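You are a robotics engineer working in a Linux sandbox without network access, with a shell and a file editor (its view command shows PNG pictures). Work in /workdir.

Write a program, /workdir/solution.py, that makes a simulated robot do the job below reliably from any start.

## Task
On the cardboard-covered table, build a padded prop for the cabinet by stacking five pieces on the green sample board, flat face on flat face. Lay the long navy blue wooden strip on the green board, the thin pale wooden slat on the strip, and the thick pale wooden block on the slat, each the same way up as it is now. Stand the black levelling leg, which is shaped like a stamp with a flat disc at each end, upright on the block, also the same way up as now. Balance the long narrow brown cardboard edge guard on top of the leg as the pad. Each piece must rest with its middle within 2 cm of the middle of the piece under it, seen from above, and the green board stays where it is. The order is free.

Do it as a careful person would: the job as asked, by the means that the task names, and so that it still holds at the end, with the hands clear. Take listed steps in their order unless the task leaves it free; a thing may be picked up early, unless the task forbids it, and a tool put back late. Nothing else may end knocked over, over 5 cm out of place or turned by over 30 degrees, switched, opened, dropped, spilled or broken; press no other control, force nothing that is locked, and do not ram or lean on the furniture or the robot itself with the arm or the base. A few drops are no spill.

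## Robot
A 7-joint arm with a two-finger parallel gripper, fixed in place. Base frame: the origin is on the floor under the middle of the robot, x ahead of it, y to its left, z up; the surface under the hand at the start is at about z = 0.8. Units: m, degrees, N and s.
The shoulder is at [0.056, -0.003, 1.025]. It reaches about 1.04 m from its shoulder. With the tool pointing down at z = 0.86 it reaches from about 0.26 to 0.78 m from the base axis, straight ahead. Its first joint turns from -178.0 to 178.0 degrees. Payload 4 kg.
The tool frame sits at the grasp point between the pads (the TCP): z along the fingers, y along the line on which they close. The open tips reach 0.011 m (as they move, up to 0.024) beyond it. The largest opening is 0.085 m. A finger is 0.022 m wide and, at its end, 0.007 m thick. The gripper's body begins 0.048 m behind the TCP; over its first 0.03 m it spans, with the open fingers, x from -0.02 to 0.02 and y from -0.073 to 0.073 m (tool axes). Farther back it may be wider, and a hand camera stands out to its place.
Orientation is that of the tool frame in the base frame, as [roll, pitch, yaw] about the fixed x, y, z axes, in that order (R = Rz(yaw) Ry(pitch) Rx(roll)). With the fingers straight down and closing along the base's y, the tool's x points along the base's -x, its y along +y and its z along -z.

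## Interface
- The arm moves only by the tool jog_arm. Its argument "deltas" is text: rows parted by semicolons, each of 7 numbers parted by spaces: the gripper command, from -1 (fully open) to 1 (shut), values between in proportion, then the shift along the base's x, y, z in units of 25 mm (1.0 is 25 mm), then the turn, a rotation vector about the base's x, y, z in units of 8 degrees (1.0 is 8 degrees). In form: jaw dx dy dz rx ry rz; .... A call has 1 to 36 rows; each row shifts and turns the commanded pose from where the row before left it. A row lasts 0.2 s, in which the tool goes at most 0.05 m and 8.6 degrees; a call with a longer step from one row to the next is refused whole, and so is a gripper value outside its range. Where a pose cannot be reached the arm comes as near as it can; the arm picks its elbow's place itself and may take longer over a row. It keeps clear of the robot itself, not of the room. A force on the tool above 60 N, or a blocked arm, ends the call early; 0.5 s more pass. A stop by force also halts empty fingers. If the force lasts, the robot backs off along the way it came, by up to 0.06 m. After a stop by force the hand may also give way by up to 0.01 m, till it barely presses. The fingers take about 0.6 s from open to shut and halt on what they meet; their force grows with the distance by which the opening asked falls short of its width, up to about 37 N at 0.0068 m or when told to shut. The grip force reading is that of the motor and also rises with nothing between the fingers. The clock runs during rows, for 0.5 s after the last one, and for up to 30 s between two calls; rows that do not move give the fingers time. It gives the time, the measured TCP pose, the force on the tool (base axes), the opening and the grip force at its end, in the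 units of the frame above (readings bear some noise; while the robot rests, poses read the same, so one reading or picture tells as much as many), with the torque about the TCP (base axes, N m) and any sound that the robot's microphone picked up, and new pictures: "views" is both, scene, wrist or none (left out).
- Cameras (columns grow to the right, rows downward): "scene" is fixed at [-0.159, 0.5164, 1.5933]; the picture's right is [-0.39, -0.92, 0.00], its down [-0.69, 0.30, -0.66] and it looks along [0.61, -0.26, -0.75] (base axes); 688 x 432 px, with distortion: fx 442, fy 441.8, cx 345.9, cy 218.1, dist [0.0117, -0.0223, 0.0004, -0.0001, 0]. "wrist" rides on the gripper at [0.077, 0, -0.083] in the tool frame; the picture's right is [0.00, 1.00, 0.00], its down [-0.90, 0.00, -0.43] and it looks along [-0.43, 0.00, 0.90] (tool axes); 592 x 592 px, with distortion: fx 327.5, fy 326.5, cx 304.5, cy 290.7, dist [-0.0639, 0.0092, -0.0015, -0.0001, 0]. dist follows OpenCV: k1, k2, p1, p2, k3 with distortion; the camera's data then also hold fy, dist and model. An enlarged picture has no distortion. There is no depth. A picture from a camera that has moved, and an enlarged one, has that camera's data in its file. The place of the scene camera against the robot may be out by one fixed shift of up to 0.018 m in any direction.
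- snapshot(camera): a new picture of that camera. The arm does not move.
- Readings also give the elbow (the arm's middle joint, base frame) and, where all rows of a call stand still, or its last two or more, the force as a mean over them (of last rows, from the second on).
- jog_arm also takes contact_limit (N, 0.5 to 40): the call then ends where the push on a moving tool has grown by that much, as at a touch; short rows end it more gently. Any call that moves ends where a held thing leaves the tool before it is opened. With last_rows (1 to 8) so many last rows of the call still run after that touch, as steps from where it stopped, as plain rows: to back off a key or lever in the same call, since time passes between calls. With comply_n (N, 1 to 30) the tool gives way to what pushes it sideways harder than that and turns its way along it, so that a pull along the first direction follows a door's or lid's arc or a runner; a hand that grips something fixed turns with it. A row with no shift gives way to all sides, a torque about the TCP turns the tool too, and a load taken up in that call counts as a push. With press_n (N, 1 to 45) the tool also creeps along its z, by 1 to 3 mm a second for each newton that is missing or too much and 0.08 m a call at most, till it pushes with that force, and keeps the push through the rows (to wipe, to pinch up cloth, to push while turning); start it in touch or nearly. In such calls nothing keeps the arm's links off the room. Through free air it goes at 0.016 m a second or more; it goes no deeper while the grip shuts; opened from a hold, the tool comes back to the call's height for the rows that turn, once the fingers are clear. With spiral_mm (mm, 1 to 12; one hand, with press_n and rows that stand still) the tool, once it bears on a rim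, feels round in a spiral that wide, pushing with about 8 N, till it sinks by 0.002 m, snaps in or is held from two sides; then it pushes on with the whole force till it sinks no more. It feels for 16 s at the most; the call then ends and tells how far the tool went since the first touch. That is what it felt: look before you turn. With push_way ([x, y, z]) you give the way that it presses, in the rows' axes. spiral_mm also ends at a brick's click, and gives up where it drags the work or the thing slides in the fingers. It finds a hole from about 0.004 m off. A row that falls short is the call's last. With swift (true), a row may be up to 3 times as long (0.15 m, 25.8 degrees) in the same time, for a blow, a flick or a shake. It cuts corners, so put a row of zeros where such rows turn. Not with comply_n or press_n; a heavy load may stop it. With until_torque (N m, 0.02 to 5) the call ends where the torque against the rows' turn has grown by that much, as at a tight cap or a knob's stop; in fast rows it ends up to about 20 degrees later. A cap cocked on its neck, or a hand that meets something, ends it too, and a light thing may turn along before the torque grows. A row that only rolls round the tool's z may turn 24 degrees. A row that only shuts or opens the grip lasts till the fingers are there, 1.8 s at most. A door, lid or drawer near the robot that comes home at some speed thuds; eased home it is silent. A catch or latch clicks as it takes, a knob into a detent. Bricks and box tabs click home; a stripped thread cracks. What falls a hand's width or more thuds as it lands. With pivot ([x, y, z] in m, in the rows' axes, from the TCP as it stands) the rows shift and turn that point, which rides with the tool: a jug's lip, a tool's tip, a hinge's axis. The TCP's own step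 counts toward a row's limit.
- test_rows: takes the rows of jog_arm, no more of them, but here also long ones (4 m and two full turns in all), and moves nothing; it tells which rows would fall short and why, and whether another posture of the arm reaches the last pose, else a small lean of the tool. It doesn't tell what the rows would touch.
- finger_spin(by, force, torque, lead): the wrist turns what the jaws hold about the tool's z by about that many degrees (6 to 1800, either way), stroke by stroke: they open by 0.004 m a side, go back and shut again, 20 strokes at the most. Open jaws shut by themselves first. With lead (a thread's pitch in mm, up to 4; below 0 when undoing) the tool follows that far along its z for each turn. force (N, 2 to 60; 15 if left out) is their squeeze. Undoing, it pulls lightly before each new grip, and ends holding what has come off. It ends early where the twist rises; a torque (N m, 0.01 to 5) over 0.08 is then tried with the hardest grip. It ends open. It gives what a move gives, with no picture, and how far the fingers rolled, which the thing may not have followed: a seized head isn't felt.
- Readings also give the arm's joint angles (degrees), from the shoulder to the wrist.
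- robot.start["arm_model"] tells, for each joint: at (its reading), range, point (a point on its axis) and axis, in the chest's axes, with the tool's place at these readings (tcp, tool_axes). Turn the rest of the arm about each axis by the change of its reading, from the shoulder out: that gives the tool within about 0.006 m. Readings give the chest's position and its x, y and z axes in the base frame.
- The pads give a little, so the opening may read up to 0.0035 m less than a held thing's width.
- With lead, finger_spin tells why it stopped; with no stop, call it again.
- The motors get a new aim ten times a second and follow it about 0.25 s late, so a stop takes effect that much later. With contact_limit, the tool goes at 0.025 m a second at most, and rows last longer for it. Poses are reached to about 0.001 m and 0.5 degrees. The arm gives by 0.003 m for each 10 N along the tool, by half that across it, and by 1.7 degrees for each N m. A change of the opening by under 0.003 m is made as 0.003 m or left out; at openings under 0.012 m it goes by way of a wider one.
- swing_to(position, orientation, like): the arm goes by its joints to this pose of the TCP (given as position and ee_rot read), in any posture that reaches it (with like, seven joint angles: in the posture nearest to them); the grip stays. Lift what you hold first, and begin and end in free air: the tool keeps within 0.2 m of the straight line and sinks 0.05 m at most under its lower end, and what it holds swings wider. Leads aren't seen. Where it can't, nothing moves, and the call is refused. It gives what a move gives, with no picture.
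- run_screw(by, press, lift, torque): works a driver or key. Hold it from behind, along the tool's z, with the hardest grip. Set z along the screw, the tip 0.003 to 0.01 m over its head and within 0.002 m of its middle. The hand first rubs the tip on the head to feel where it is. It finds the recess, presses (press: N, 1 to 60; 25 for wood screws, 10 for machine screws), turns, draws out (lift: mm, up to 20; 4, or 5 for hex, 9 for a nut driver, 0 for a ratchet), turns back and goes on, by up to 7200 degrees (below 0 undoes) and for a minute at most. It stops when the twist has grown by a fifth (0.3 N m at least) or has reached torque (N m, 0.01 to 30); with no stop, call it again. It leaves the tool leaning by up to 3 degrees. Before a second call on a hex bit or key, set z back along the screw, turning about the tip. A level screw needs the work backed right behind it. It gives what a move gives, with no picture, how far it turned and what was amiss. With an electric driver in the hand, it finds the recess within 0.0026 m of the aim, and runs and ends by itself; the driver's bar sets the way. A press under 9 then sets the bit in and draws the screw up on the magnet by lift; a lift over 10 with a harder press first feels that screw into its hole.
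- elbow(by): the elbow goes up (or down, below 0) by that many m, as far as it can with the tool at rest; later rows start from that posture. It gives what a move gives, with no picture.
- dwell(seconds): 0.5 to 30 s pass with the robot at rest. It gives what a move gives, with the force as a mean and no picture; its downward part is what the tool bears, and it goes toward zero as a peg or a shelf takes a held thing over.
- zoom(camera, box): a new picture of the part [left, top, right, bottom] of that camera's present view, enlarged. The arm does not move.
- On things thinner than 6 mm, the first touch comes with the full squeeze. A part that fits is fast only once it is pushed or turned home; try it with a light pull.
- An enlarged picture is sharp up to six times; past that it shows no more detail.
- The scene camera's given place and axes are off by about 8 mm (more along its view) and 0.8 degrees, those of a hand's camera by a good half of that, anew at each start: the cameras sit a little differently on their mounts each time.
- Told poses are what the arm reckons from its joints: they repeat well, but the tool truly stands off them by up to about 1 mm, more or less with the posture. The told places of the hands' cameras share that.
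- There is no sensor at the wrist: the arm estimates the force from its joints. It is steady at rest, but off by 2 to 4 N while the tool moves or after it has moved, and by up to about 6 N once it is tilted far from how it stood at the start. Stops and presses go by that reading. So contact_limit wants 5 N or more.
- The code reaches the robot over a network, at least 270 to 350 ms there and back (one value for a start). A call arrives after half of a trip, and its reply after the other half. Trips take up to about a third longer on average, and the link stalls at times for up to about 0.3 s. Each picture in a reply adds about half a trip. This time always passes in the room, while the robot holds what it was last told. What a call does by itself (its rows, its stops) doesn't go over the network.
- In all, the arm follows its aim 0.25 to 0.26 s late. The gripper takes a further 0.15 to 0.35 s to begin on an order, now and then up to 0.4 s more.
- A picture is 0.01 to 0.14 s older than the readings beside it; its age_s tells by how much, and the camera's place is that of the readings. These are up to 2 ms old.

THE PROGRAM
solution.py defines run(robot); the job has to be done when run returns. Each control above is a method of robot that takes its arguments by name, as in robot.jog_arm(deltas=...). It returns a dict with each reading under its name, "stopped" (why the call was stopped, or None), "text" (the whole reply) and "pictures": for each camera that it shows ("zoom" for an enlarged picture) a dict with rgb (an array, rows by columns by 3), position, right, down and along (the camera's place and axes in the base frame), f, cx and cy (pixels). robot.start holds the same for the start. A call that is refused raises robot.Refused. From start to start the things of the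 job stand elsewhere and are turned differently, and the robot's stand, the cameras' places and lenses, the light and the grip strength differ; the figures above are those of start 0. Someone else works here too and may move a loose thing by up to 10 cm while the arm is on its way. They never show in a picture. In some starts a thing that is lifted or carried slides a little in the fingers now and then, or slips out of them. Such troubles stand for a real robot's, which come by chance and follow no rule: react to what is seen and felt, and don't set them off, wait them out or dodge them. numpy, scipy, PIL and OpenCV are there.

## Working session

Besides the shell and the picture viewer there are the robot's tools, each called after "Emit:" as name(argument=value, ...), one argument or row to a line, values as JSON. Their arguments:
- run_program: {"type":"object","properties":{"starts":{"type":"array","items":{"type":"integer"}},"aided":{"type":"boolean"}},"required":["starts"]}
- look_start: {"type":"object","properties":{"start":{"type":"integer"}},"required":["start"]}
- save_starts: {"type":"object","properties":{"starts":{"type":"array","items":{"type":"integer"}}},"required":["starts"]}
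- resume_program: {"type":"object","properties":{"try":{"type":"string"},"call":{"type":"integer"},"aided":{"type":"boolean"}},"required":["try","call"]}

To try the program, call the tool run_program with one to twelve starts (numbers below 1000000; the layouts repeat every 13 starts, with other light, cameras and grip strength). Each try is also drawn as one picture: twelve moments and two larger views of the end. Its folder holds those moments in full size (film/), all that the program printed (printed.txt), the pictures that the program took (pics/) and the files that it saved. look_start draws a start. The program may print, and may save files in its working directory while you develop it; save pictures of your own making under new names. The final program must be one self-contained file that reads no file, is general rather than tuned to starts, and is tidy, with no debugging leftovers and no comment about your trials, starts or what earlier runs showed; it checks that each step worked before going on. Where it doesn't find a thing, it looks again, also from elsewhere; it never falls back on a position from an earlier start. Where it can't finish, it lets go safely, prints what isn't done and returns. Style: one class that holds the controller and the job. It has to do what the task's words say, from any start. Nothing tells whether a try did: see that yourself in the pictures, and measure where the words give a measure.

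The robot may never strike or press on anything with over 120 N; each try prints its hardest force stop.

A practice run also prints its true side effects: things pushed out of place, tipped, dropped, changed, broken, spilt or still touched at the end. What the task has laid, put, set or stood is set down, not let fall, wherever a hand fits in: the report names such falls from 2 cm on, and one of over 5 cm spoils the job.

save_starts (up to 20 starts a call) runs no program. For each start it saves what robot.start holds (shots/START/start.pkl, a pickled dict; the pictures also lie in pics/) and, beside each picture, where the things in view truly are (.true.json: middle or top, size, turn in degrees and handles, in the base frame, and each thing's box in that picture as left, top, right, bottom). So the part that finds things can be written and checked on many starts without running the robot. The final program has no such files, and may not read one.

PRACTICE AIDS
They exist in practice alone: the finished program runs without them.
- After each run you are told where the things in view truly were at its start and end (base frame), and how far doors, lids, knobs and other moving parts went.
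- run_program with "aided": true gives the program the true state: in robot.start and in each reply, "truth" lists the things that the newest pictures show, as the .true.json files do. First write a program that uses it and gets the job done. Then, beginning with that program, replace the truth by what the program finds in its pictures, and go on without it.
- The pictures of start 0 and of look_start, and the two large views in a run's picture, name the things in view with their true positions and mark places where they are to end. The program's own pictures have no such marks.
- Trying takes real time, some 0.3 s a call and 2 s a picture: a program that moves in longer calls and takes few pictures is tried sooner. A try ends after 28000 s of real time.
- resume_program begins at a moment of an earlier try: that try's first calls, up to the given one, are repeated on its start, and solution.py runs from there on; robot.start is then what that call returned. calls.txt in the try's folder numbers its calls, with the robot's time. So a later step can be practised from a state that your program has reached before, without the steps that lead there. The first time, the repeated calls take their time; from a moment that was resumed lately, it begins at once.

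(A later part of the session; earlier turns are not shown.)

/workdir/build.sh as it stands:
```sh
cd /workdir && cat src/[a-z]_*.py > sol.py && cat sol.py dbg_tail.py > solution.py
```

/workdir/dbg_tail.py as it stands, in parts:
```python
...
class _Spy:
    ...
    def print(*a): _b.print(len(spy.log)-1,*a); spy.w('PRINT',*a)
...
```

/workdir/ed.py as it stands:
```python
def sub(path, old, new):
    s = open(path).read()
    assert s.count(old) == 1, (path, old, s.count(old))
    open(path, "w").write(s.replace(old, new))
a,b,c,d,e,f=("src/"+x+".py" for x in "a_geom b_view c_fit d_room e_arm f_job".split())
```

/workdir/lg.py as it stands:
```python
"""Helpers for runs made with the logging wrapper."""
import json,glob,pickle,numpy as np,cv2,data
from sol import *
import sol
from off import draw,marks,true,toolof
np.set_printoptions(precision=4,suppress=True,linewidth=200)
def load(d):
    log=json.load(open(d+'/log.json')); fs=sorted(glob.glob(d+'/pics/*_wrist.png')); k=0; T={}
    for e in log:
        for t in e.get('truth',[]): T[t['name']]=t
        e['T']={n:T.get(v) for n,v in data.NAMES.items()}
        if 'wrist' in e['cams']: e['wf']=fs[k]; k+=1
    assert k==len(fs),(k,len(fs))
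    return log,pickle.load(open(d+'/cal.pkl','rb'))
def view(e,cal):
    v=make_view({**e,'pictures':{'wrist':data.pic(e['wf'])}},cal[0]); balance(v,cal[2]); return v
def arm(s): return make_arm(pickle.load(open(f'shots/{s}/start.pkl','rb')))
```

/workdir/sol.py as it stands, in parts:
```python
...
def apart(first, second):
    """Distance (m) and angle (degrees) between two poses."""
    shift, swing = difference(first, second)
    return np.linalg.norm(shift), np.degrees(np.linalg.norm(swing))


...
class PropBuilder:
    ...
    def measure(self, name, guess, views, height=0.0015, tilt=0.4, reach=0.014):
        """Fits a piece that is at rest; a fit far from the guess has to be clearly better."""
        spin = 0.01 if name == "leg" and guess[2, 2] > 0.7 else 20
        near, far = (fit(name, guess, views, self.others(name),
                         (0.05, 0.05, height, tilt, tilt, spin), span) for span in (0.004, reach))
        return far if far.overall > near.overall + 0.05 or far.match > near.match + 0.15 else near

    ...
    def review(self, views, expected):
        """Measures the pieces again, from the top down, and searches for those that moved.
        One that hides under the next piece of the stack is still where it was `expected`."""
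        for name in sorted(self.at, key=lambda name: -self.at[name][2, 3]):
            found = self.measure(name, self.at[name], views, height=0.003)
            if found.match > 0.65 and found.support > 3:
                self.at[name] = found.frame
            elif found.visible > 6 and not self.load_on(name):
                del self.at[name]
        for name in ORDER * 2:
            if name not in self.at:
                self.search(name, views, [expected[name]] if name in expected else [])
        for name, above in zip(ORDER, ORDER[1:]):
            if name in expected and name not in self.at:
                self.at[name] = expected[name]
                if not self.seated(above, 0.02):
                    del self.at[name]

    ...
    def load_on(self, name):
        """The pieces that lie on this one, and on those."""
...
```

```bash
cd /workdir && OMP_NUM_THREADS=1 timeout 500 python3 t29.py 2>&1 | grep -v -E "^\s+(leg|guard)" | cut -c1-200 | head -70
```

```text
[0, 4, 5, 6, 8, 9, 11, 15, 16, 17, 19, 20, 22, 27, 28, 30, 34, 35, 39, 44, 50, 51, 52, 56, 58, 62, 67, 72, 73, 74, 78, 79, 83, 88, 93, 98, 99, 100, 105, 106, 112, 113, 114, 119, 120, 125, 126, 128, 13
    block 0.004 m0.90/0.94 s29/29 [0.3875 0.2605 0.8794] yaw -150.1 from [0.3871 0.2614 0.8795]
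    block 0.014 m0.75/0.84 s27/29 [0.3876 0.2605 0.8794] yaw -150.4 from [0.3871 0.2614 0.8795]
    slat 0.004 m0.98/1.00 s23/23 [0.3871 0.2589 0.8413] yaw -150.2 from [0.3865 0.2608 0.8411]
    slat 0.014 m0.98/1.00 s23/23 [0.3871 0.2589 0.8413] yaw -150.2 from [0.3865 0.2608 0.8411]
(98, 99, 100)
    block 0.004 m0.65/0.74 s69/87 [0.3871 0.2608 0.8792] yaw -150.1 from [0.3875 0.2605 0.8794]
    block 0.014 m0.65/0.75 s69/87 [0.3871 0.2608 0.8793] yaw -150.1 from [0.3875 0.2605 0.8794]
    slat 0.004 m0.68/0.79 s77/77 [0.3864 0.2596 0.8406] yaw -150.2 from [0.3871 0.2589 0.8413]
    slat 0.014 m0.73/0.82 s77/77 [0.3863 0.2601 0.8415] yaw -150.3 from [0.3871 0.2589 0.8413]
    strip 0.004 m0.68/0.79 s93/96 [0.3874 0.2599 0.8216] yaw -150.2 from [0.3866 0.2598 0.8222]
    strip 0.014 m0.68/0.79 s93/96 [0.3874 0.2599 0.8216] yaw -150.2 from [0.3866 0.2598 0.8222]
    board 0.004 m0.46/0.53 s5/10 [0.3872 0.2582 0.8055] yaw 29.9 from [0.3875 0.2582 0.805 ]
    board 0.014 m0.46/0.54 s5/10 [0.3872 0.2583 0.8054] yaw 30.0 from [0.3875 0.2582 0.805 ]
    block 0.004 m0.65/0.74 s69/87 [0.3871 0.2608 0.8792] yaw -150.1 from [0.3875 0.2605 0.8794]
    block 0.014 m0.65/0.75 s69/87 [0.3871 0.2608 0.8793] yaw -150.1 from [0.3875 0.2605 0.8794]
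    block 0.004 m0.10/0.15 s4/41 [0.1957 0.7692 0.8317] yaw 124.8 from [0.1995 0.7641 0.8322]
    block 0.014 m0.11/0.33 s4/36 [0.2037 0.7716 0.8319] yaw 113.5 from [0.1995 0.7641 0.8322]
    block 0.004 m0.13/0.19 s5/39 [0.2103 0.7364 0.8318] yaw 107.8 from [0.2115 0.7361 0.8322]
    block 0.014 m0.13/0.36 s5/38 [0.2083 0.7603 0.8318] yaw 114.8 from [0.2115 0.7361 0.8322]
    block 0.004 m0.49/0.56 s18/27 [0.3719 0.252  0.8322] yaw 27.7 from [0.3675 0.2521 0.8322]
    block 0.014 m0.34/0.51 s16/27 [0.3682 0.2583 0.8327] yaw 33.3 from [0.3675 0.2521 0.8322]
    block 0.004 m0.18/0.21 s8/40 [0.3994 0.2548 0.8411] yaw 50.1 from [0.4015 0.2562 0.841 ]
    block 0.014 m0.32/0.40 s15/43 [0.3935 0.2575 0.8424] yaw 36.2 from [0.4015 0.2562 0.841 ]
    block 0.004 m0.26/0.30 s9/35 [0.3717 0.2453 0.8407] yaw 13.9 from [0.3735 0.2442 0.841 ]
    block 0.014 m0.40/0.47 s17/30 [0.3755 0.2519 0.8412] yaw 28.1 from [0.3735 0.2442 0.841 ]
    block 0.004 m0.13/0.15 s7/45 [0.4285 0.2669 0.841 ] yaw 120.0 from [0.4295 0.2682 0.841 ]
    block 0.014 m0.20/0.23 s9/43 [0.4245 0.262  0.8408] yaw 107.9 from [0.4295 0.2682 0.841 ]
    block 0.004 m0.46/0.56 s23/50 [0.3843 0.2529 0.8626] yaw 29.6 from [0.3854 0.2499 0.8611]
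    block 0.014 m0.44/0.55 s26/58 [0.3917 0.2571 0.8622] yaw 29.3 from [0.3854 0.2499 0.8611]
    block 0.004 m0.28/0.43 s17/60 [0.4053 0.2632 0.8608] yaw 34.7 from [0.4134 0.2659 0.8611]
    block 0.014 m0.20/0.42 s12/60 [0.4018 0.2623 0.8614] yaw 29.0 from [0.4134 0.2659 0.8611]
    block 0.004 m0.05/0.27 s2/38 [0.3591 0.2388 0.8621] yaw 28.8 from [0.3574 0.2379 0.8611]
    block 0.014 m0.04/0.26 s2/38 [0.3586 0.2386 0.8622] yaw 28.8 from [0.3574 0.2379 0.8611]
    block 0.004 m0.56/0.63 s62/84 [0.3925 0.2519 0.8816] yaw 29.8 from [0.3884 0.2536 0.8801]
    block 0.014 m0.65/0.74 s69/87 [0.3871 0.2608 0.8794] yaw 29.9 from [0.3884 0.2536 0.8801]
    block 0.004 m0.36/0.48 s31/87 [0.4098 0.2619 0.8804] yaw 31.0 from [0.4164 0.2696 0.8801]
    block 0.014 m0.36/0.47 s31/86 [0.4099 0.2617 0.8815] yaw 31.5 from [0.4164 0.2696 0.8801]
    block 0.004 m0.02/0.22 s1/63 [0.3632 0.2445 0.8797] yaw 15.6 from [0.3604 0.2416 0.8801]
    block 0.014 m0.04/0.17 s2/65 [0.3676 0.2467 0.8791] yaw 17.7 from [0.3604 0.2416 0.8801]
    block 0.004 m0.03/0.12 s2/43 [0.3594 0.2309 0.8471] yaw 134.3 from [0.3555 0.2361 0.8472]
    block 0.014 m0.29/0.39 s18/46 [0.3676 0.2351 0.8471] yaw 96.4 from [0.3555 0.2361 0.8472]
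    block 0.004 m0.27/0.43 s17/46 [0.4112 0.27   0.8473] yaw 103.2 from [0.4115 0.2721 0.8472]
    block 0.014 m0.31/0.42 s18/48 [0.4027 0.2695 0.8465] yaw 105.5 from [0.4115 0.2721 0.8472]
    block 0.004 m0.10/0.14 s11/53 [0.2133 0.7315 0.8471] yaw 38.5 from [0.2155 0.7281 0.8472]
    block 0.014 m0.09/0.34 s4/39 [0.2103 0.754  0.8469] yaw -154.7 from [0.2155 0.7281 0.8472]
    block 0.004 m0.04/0.12 s2/46 [0.3538 0.2437 0.8557] yaw -85.1 from [0.3575 0.2402 0.856 ]
    block 0.014 m0.26/0.36 s15/47 [0.3641 0.2465 0.8557] yaw 150.7 from [0.3575 0.2402 0.856 ]
    block 0.004 m0.33/0.45 s20/49 [0.4091 0.2672 0.8566] yaw 140.7 from [0.4095 0.2722 0.856 ]
    block 0.014 m0.22/0.32 s14/51 [0.4031 0.2693 0.8563] yaw 111.5 from [0.4095 0.2722 0.856 ]
    block 0.004 m0.09/0.28 s5/52 [0.3855 0.254  0.8559] yaw 120.6 from [0.3855 0.2522 0.856 ]
    block 0.014 m0.05/0.23 s3/50 [0.3744 0.2547 0.8556] yaw 107.1 from [0.3855 0.2522 0.856 ]
    block 0.004 m0.15/0.29 s7/48 [0.377  0.2433 0.8761] yaw -84.9 from [0.3734 0.2459 0.8761]
    block 0.014 m0.33/0.43 s18/50 [0.3749 0.2567 0.8755] yaw 70.1 from [0.3734 0.2459 0.8761]
    block 0.004 m0.27/0.45 s19/67 [0.4072 0.2649 0.8763] yaw 97.4 from [0.4054 0.2619 0.8761]
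    block 0.014 m0.40/0.43 s31/69 [0.3995 0.2641 0.8758] yaw 102.7 from [0.4054 0.2619 0.8761]
    block 0.004 m0.07/0.23 s6/54 [0.4194 0.276  0.8761] yaw 104.9 from [0.4294 0.2819 0.8761]
    block 0.014 m0.09/0.19 s8/58 [0.4172 0.2749 0.8764] yaw 133.6 from [0.4294 0.2819 0.8761]
    block 0.004 m0.19/0.32 s15/79 [0.3803 0.2562 0.8947] yaw 133.5 from [0.3764 0.2496 0.8951]
    block 0.014 m0.22/0.32 s20/87 [0.3852 0.2559 0.8945] yaw 107.5 from [0.3764 0.2496 0.8951]
    block 0.004 m0.30/0.41 s28/94 [0.403  0.2649 0.8943] yaw 124.5 from [0.4044 0.2656 0.8951]
    block 0.014 m0.33/0.47 s32/92 [0.4066 0.2585 0.8958] yaw 103.6 from [0.4044 0.2656 0.8951]
    block 0.004 m0.04/0.17 s4/84 [0.4357 0.2778 0.8956] yaw -52.7 from [0.4324 0.2776 0.8951]
    block 0.014 m0.31/0.44 s33/85 [0.4234 0.2684 0.8958] yaw 121.2 from [0.4324 0.2776 0.8951]
    block 0.004 m0.03/0.12 s2/43 [0.3594 0.2309 0.8471] yaw -45.7 from [0.3555 0.2361 0.8472]
    block 0.014 m0.29/0.39 s18/46 [0.3676 0.2351 0.8471] yaw -83.6 from [0.3555 0.2361 0.8472]
    block 0.004 m0.27/0.43 s17/46 [0.4112 0.27   0.8473] yaw -76.8 from [0.4115 0.2721 0.8472]
    block 0.014 m0.31/0.42 s18/48 [0.4027 0.2695 0.8465] yaw -74.5 from [0.4115 0.2721 0.8472]
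    block 0.004 m0.10/0.14 s11/53 [0.2133 0.7315 0.8471] yaw -141.5 from [0.2155 0.7281 0.8472]
    block 0.014 m0.09/0.34 s4/39 [0.2103 0.754  0.8469] yaw 25.3 from [0.2155 0.7281 0.8472]
```

```bash
cd /workdir && python3 - <<'EOF'
from ed import *
sub(f, '''        """Measures the pieces again, from the top down, and searches for those that moved.
        One that hides under the next piece of the stack is still where it was `expected`."""
        for name in sorted(self.at, key=lambda name: -self.at[name][2, 3]):
            found = self.measure(name, self.at[name], views, height=0.003)
            if found.match > 0.65 and found.support > 3:
''', '''        """Measures the pieces again, from the top down, and searches for those that moved.
        One that hides under the next piece of the stack is still where it was `expected`."""
        for name in sorted(self.at, key=lambda name: -self.at[name][2, 3]):
            found = self.measure(name, self.at[name], views, height=0.003)
            unmoved = apart(found.frame, self.at[name])[0] < 0.002
            if found.match > (0.5 if unmoved else 0.65) and found.support > 3:
''')
EOF
sh build.sh; awk 'length>100' sol.py; OMP_NUM_THREADS=1 timeout 500 python3 t29.py 2>&1 | grep -v -E "^\s+(leg|guard)" | cut -c1-260 | head -60
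```

```text
[0, 4, 5, 6, 8, 9, 11, 15, 16, 17, 19, 20, 22, 27, 28, 30, 34, 35, 39, 44, 50, 51, 52, 56, 58, 62, 67, 72, 73, 74, 78, 79, 83, 88, 93, 98, 99, 100, 105, 106, 112, 113, 114, 119, 120, 125, 126, 128, 132, 133, 134, 138, 139, 141, 146, 151, 152, 155, 156, 160, 16
    block 0.004 m0.90/0.94 s29/29 [0.3875 0.2605 0.8794] yaw -150.1 from [0.3871 0.2614 0.8795]
    block 0.014 m0.75/0.84 s27/29 [0.3876 0.2605 0.8794] yaw -150.4 from [0.3871 0.2614 0.8795]
    slat 0.004 m0.98/1.00 s23/23 [0.3871 0.2589 0.8413] yaw -150.2 from [0.3865 0.2608 0.8411]
    slat 0.014 m0.98/1.00 s23/23 [0.3871 0.2589 0.8413] yaw -150.2 from [0.3865 0.2608 0.8411]
(98, 99, 100)
    block 0.004 m0.65/0.74 s69/87 [0.3871 0.2608 0.8792] yaw -150.1 from [0.3875 0.2605 0.8794]
    block 0.014 m0.65/0.75 s69/87 [0.3871 0.2608 0.8793] yaw -150.1 from [0.3875 0.2605 0.8794]
    slat 0.004 m0.99/0.99 s66/66 [0.3866 0.2596 0.8401] yaw -150.1 from [0.3871 0.2589 0.8413]
    slat 0.014 m0.99/0.99 s66/66 [0.3866 0.2596 0.8401] yaw -150.1 from [0.3871 0.2589 0.8413]
    strip 0.004 m0.84/0.89 s93/96 [0.3874 0.2599 0.8216] yaw -150.2 from [0.3866 0.2598 0.8222]
    strip 0.014 m0.84/0.89 s93/96 [0.3874 0.2599 0.8216] yaw -150.2 from [0.3866 0.2598 0.8222]
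    board 0.004 m0.46/0.55 s5/10 [0.3872 0.2582 0.8055] yaw 29.9 from [0.3875 0.2582 0.805 ]
    board 0.014 m0.46/0.54 s5/10 [0.3872 0.2583 0.8054] yaw 30.0 from [0.3875 0.2582 0.805 ]
{'board': array([0.3875, 0.2582, 0.805 ]), 'strip': array([0.3874, 0.2599, 0.8216]), 'slat': array([0.3866, 0.2596, 0.8401]), 'block': array([0.3871, 0.2608, 0.8792]), 'leg': array([0.4289, 0.7217, 0.8517]), 'guard': array([0.423 , 0.4991, 0.8126])} leg
(112, 113, 114)
    block 0.004 m0.68/0.72 s83/114 [0.3872 0.2613 0.8796] yaw -149.9 from [0.3871 0.2608 0.8792]
    block 0.014 m0.69/0.73 s83/114 [0.3872 0.2613 0.8796] yaw -150.0 from [0.3871 0.2608 0.8792]
    slat 0.004 m0.99/1.00 s98/99 [0.3869 0.2598 0.8409] yaw -150.2 from [0.3866 0.2596 0.8401]
    slat 0.014 m0.99/1.00 s98/99 [0.3869 0.2598 0.8409] yaw -150.2 from [0.3866 0.2596 0.8401]
    strip 0.004 m0.71/0.80 s110/118 [0.3874 0.26   0.8224] yaw -150.4 from [0.3874 0.2599 0.8216]
    strip 0.014 m0.77/0.83 s109/118 [0.3872 0.2603 0.8229] yaw -150.3 from [0.3874 0.2599 0.8216]
    board 0.004 m0.72/0.76 s16/22 [0.3884 0.2596 0.8082] yaw 30.2 from [0.3875 0.2582 0.805 ]
    board 0.014 m0.72/0.76 s16/22 [0.3884 0.2596 0.8082] yaw 30.2 from [0.3875 0.2582 0.805 ]
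{'board': array([0.3884, 0.2596, 0.8082]), 'strip': array([0.3874, 0.26  , 0.8224]), 'slat': array([0.3869, 0.2598, 0.8409]), 'block': array([0.3872, 0.2613, 0.8796]), 'leg': array([0.4289, 0.7217, 0.8517]), 'guard': array([0.4233, 0.4993, 0.8122])} leg
(125, 126, 128)
    block 0.004 m0.72/0.76 s91/114 [0.3874 0.2614 0.8794] yaw -149.8 from [0.3872 0.2613 0.8796]
    block 0.014 m0.73/0.76 s90/114 [0.3873 0.2614 0.8794] yaw -149.9 from [0.3872 0.2613 0.8796]
    slat 0.004 m0.99/1.00 s99/99 [0.387  0.2598 0.841 ] yaw -150.3 from [0.3869 0.2598 0.8409]
    slat 0.014 m0.99/1.00 s99/99 [0.387  0.2598 0.841 ] yaw -150.3 from [0.3869 0.2598 0.8409]
    strip 0.004 m0.83/0.88 s113/118 [0.3873 0.2603 0.8231] yaw -150.4 from [0.3874 0.26   0.8224]
    strip 0.014 m0.82/0.88 s113/118 [0.3873 0.2604 0.8233] yaw -150.4 from [0.3874 0.26   0.8224]
    board 0.004 m0.60/0.65 s14/23 [0.3879 0.2595 0.8099] yaw 30.2 from [0.3884 0.2596 0.8082]
    board 0.014 m0.60/0.65 s14/23 [0.3879 0.2595 0.8099] yaw 30.1 from [0.3884 0.2596 0.8082]
{'board': array([0.3879, 0.2595, 0.8099]), 'strip': array([0.3873, 0.2603, 0.8231]), 'slat': array([0.387 , 0.2598, 0.841 ]), 'block': array([0.3874, 0.2614, 0.8794]), 'leg': array([0.4289, 0.7217, 0.8517]), 'guard': array([0.4233, 0.4991, 0.8127])} leg
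```

```bash
cd /workdir && ls runs | tail -20; ls runs/027_start213 runs/027_start213/film; cat runs/027_start213/printed.txt; cat runs/027_start219/printed.txt
```

```text
025_start135
025_start136
026_start116
026_start127
026_start128
026_start134
027_start208
027_start209
027_start210
027_start211
027_start212
027_start213
027_start214
027_start215
027_start216
027_start217
027_start218
027_start219
028_start213
028_start218
runs/027_start213:
calls.txt
film
film.png
pics
printed.txt
solution.py

runs/027_start213/film:
00_0s.png
01_19s.png
02_57s.png
03_82s.png
04_105s.png
05_126s.png
06_162s.png
07_197s.png
08_244s.png
09_289s.png
10_341s.png
11_393s.png
Looking again: the leg slipped out of the fingers.
The prop is built.
Looking again: the leg slipped out of the fingers.
The prop is built.
```

```bash
cd /workdir && python3 - <<'EOF'
from ed import *
sub(f, '''            found = self.measure(name, self.at[name], views, height=0.003)
            unmoved = apart(found.frame, self.at[name])[0] < 0.002
            if found.match > (0.5 if unmoved else 0.65) and found.support > 3:
                self.at[name] = found.frame
            elif found.visible > 6 and not self.load_on(name):
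''', '''            loaded = self.load_on(name)  # then little of it shows, too little to tell its height
            found = self.measure(name, self.at[name], views, height=0.0005 if loaded else 0.003)
            unmoved = found.match > 0.5 and apart(found.frame, self.at[name])[0] < 0.002
            if found.match > 0.65 and found.support > 3:
                self.at[name] = found.frame
            elif found.visible > 6 and not (unmoved or loaded):
''')
EOF
sh build.sh; awk 'length>100' sol.py; OMP_NUM_THREADS=1 timeout 500 python3 t29.py 2>&1 | grep -v -E "^\s+(leg|guard)" | cut -c1-260 | tail -31
```

```text
    slat 0.014 m0.98/1.00 s23/23 [0.3871 0.2589 0.8413] yaw -150.2 from [0.3865 0.2608 0.8411]
(98, 99, 100)
    block 0.004 m0.65/0.74 s69/87 [0.3871 0.2608 0.8792] yaw -150.1 from [0.3875 0.2605 0.8794]
    block 0.014 m0.65/0.75 s69/87 [0.3871 0.2608 0.8793] yaw -150.1 from [0.3875 0.2605 0.8794]
    slat 0.004 m0.99/0.99 s66/66 [0.3867 0.2597 0.8412] yaw -150.0 from [0.3871 0.2589 0.8413]
    slat 0.014 m0.99/0.99 s66/66 [0.3867 0.2597 0.8412] yaw -150.0 from [0.3871 0.2589 0.8413]
    strip 0.004 m0.88/0.92 s93/96 [0.3874 0.26   0.8221] yaw -150.2 from [0.3866 0.2598 0.8222]
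    strip 0.014 m0.88/0.92 s93/96 [0.3874 0.26   0.8221] yaw -150.2 from [0.3866 0.2598 0.8222]
    board 0.004 m0.46/0.61 s5/10 [0.3872 0.2582 0.805 ] yaw 29.9 from [0.3875 0.2582 0.805 ]
    board 0.014 m0.45/0.58 s5/10 [0.3872 0.2582 0.805 ] yaw 30.0 from [0.3875 0.2582 0.805 ]
{'board': array([0.3875, 0.2582, 0.805 ]), 'strip': array([0.3874, 0.26  , 0.8221]), 'slat': array([0.3867, 0.2597, 0.8412]), 'block': array([0.3875, 0.2605, 0.8794]), 'leg': array([0.4289, 0.7217, 0.8517]), 'guard': array([0.423 , 0.4991, 0.8126])} leg
(112, 113, 114)
    block 0.004 m0.69/0.72 s83/114 [0.3872 0.2613 0.8796] yaw -149.9 from [0.3875 0.2605 0.8794]
    block 0.014 m0.68/0.72 s83/114 [0.3872 0.2613 0.8797] yaw -149.9 from [0.3875 0.2605 0.8794]
    slat 0.004 m0.99/1.00 s98/99 [0.3869 0.2598 0.8412] yaw -150.2 from [0.3867 0.2597 0.8412]
    slat 0.014 m0.99/1.00 s98/99 [0.3869 0.2598 0.8412] yaw -150.2 from [0.3867 0.2597 0.8412]
    strip 0.004 m0.67/0.77 s110/118 [0.3873 0.2602 0.8222] yaw -150.3 from [0.3874 0.26   0.8221]
    strip 0.014 m0.71/0.80 s110/118 [0.3873 0.2603 0.8222] yaw -150.3 from [0.3874 0.26   0.8221]
    board 0.004 m0.59/0.61 s14/21 [0.3877 0.2599 0.8051] yaw 30.4 from [0.3875 0.2582 0.805 ]
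    board 0.014 m0.61/0.63 s15/21 [0.3878 0.2599 0.805 ] yaw 30.4 from [0.3875 0.2582 0.805 ]
{'board': array([0.3875, 0.2582, 0.805 ]), 'strip': array([0.3873, 0.2602, 0.8222]), 'slat': array([0.3869, 0.2598, 0.8412]), 'block': array([0.3872, 0.2613, 0.8796]), 'leg': array([0.4289, 0.7217, 0.8517]), 'guard': array([0.4233, 0.4993, 0.8122])} leg
(125, 126, 128)
    block 0.004 m0.73/0.77 s90/114 [0.3874 0.2614 0.8794] yaw -149.9 from [0.3872 0.2613 0.8796]
    block 0.014 m0.72/0.76 s90/114 [0.3873 0.2614 0.8794] yaw -149.9 from [0.3872 0.2613 0.8796]
    slat 0.004 m0.99/1.00 s99/99 [0.387  0.2598 0.8412] yaw -150.2 from [0.3869 0.2598 0.8412]
    slat 0.014 m0.99/1.00 s99/99 [0.387  0.2598 0.8412] yaw -150.2 from [0.3869 0.2598 0.8412]
    strip 0.004 m0.78/0.84 s112/118 [0.3873 0.2604 0.8223] yaw -150.4 from [0.3873 0.2602 0.8222]
    strip 0.014 m0.78/0.84 s112/118 [0.3873 0.2604 0.8223] yaw -150.4 from [0.3873 0.2602 0.8222]
    board 0.004 m0.58/0.61 s15/21 [0.3875 0.2597 0.8051] yaw 30.2 from [0.3875 0.2582 0.805 ]
    board 0.014 m0.61/0.63 s15/21 [0.3875 0.2597 0.805 ] yaw 30.2 from [0.3875 0.2582 0.805 ]
{'board': array([0.3875, 0.2582, 0.805 ]), 'strip': array([0.3873, 0.2604, 0.8223]), 'slat': array([0.387 , 0.2598, 0.8412]), 'block': array([0.3874, 0.2614, 0.8794]), 'leg': array([0.4289, 0.7217, 0.8517]), 'guard': array([0.4233, 0.4991, 0.8127])} leg
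```

View /workdir/runs/027_start213/film.png

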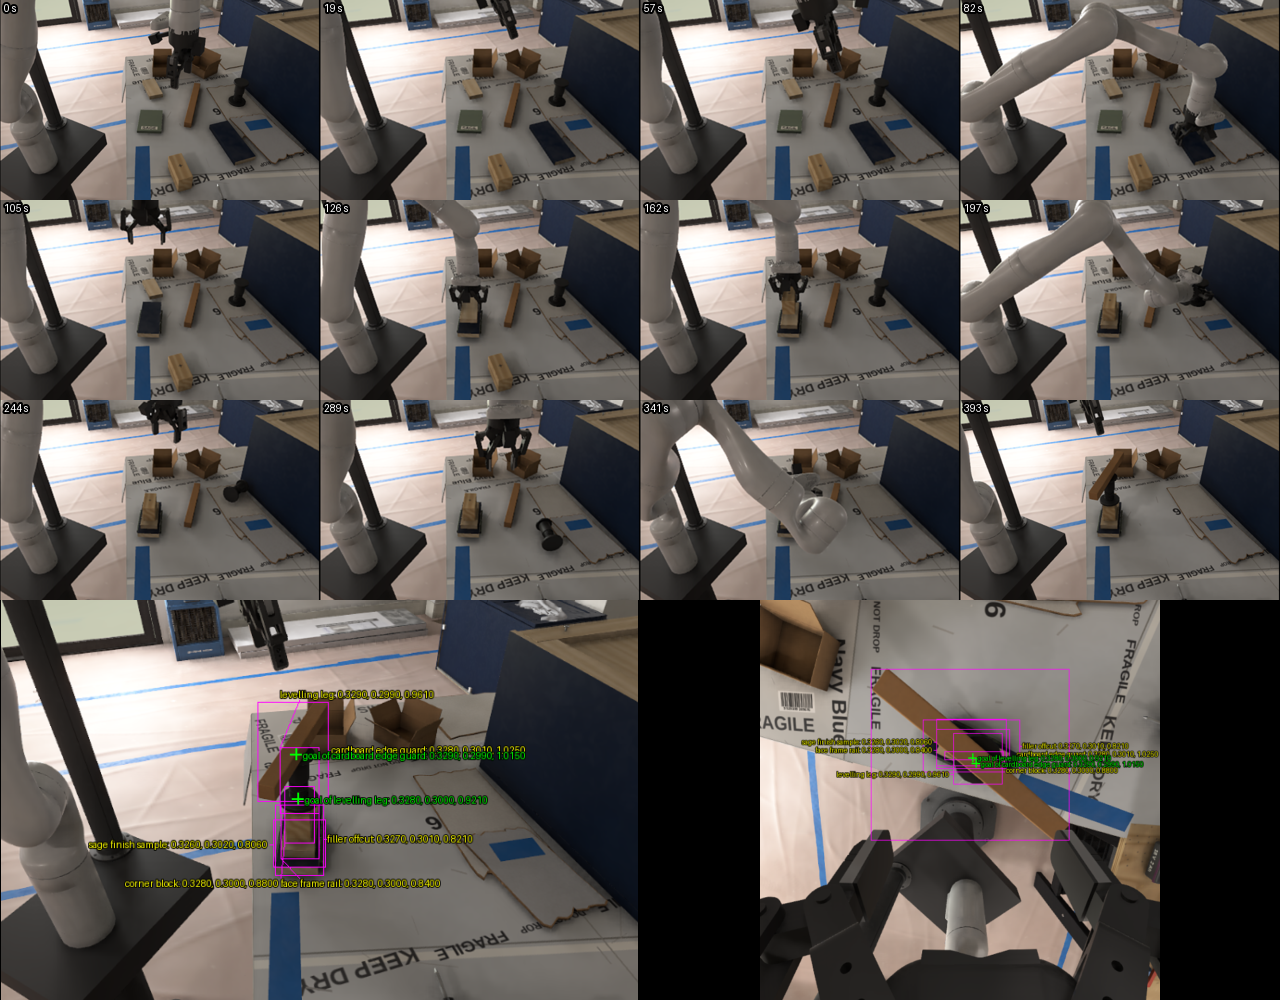

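```bash
cd /workdir && python3 - <<'EOF'
from PIL import Image
import numpy as np, glob
tiles=[]
for d,boxes in (('runs/027_start213',None),('runs/027_start219',None)):
    fs=sorted(glob.glob(d+'/film/*.png'))
    for f in (fs[0],fs[-1]):
        im=Image.open(f).convert('RGB'); print(f,im.size)
        a=(np.asarray(im)/255.)**0.55
        tiles.append(Image.fromarray((a*255).astype('uint8')).crop((220,60,600,400)).resize((760,680),Image.LANCZOS))
W=Image.new('RGB',(1520,1360))
for i,t in enumerate(tiles): W.paste(t,((i%2)*760,(i//2)*680))
W.save('v/legup.png')
EOF
```

```text
runs/027_start213/film/00_0s.png (640, 400)
runs/027_start213/film/11_393s.png (640, 400)
runs/027_start219/film/00_0s.png (640, 400)
runs/027_start219/film/11_380s.png (640, 400)
```

View /workdir/v/legup.png

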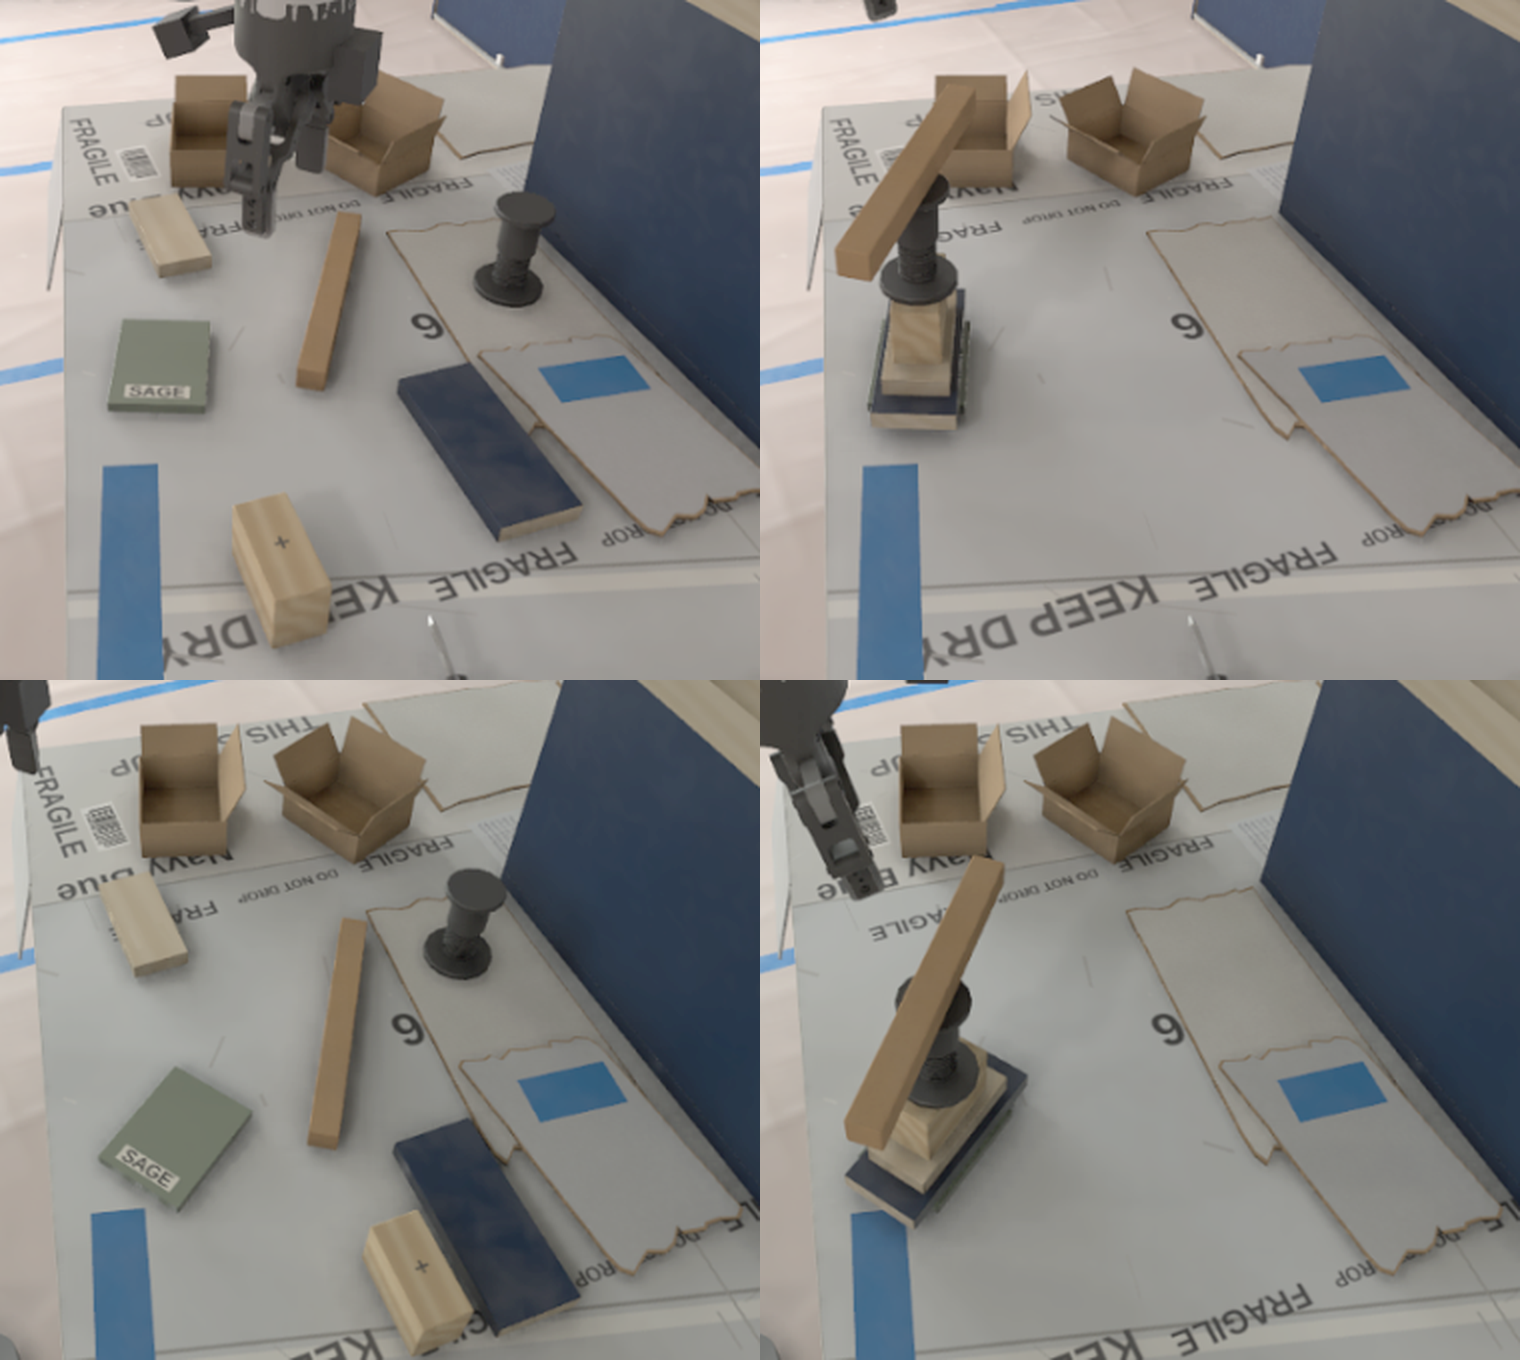

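```bash
cd /workdir && sh build.sh && cp sol.py solution.py && cp sol.py final_candidate_3.py && rm -rf src_v7 && cp -r src src_v7 && diff final_candidate_2.py solution.py; python3 -m pyflakes solution.py 2>/dev/null; python3 -c "import ast;ast.parse(open('/workdir/solution.py').read())"
```

```text
955c955,957
<             found = self.measure(name, self.at[name], views, height=0.003)
---
>             loaded = self.load_on(name)  # then little of it shows, too little to tell its height
>             found = self.measure(name, self.at[name], views, height=0.0005 if loaded else 0.003)
>             unmoved = found.match > 0.5 and apart(found.frame, self.at[name])[0] < 0.002
958c960
<             elif found.visible > 6 and not self.load_on(name):
---
>             elif found.visible > 6 and not (unmoved or loaded):
```

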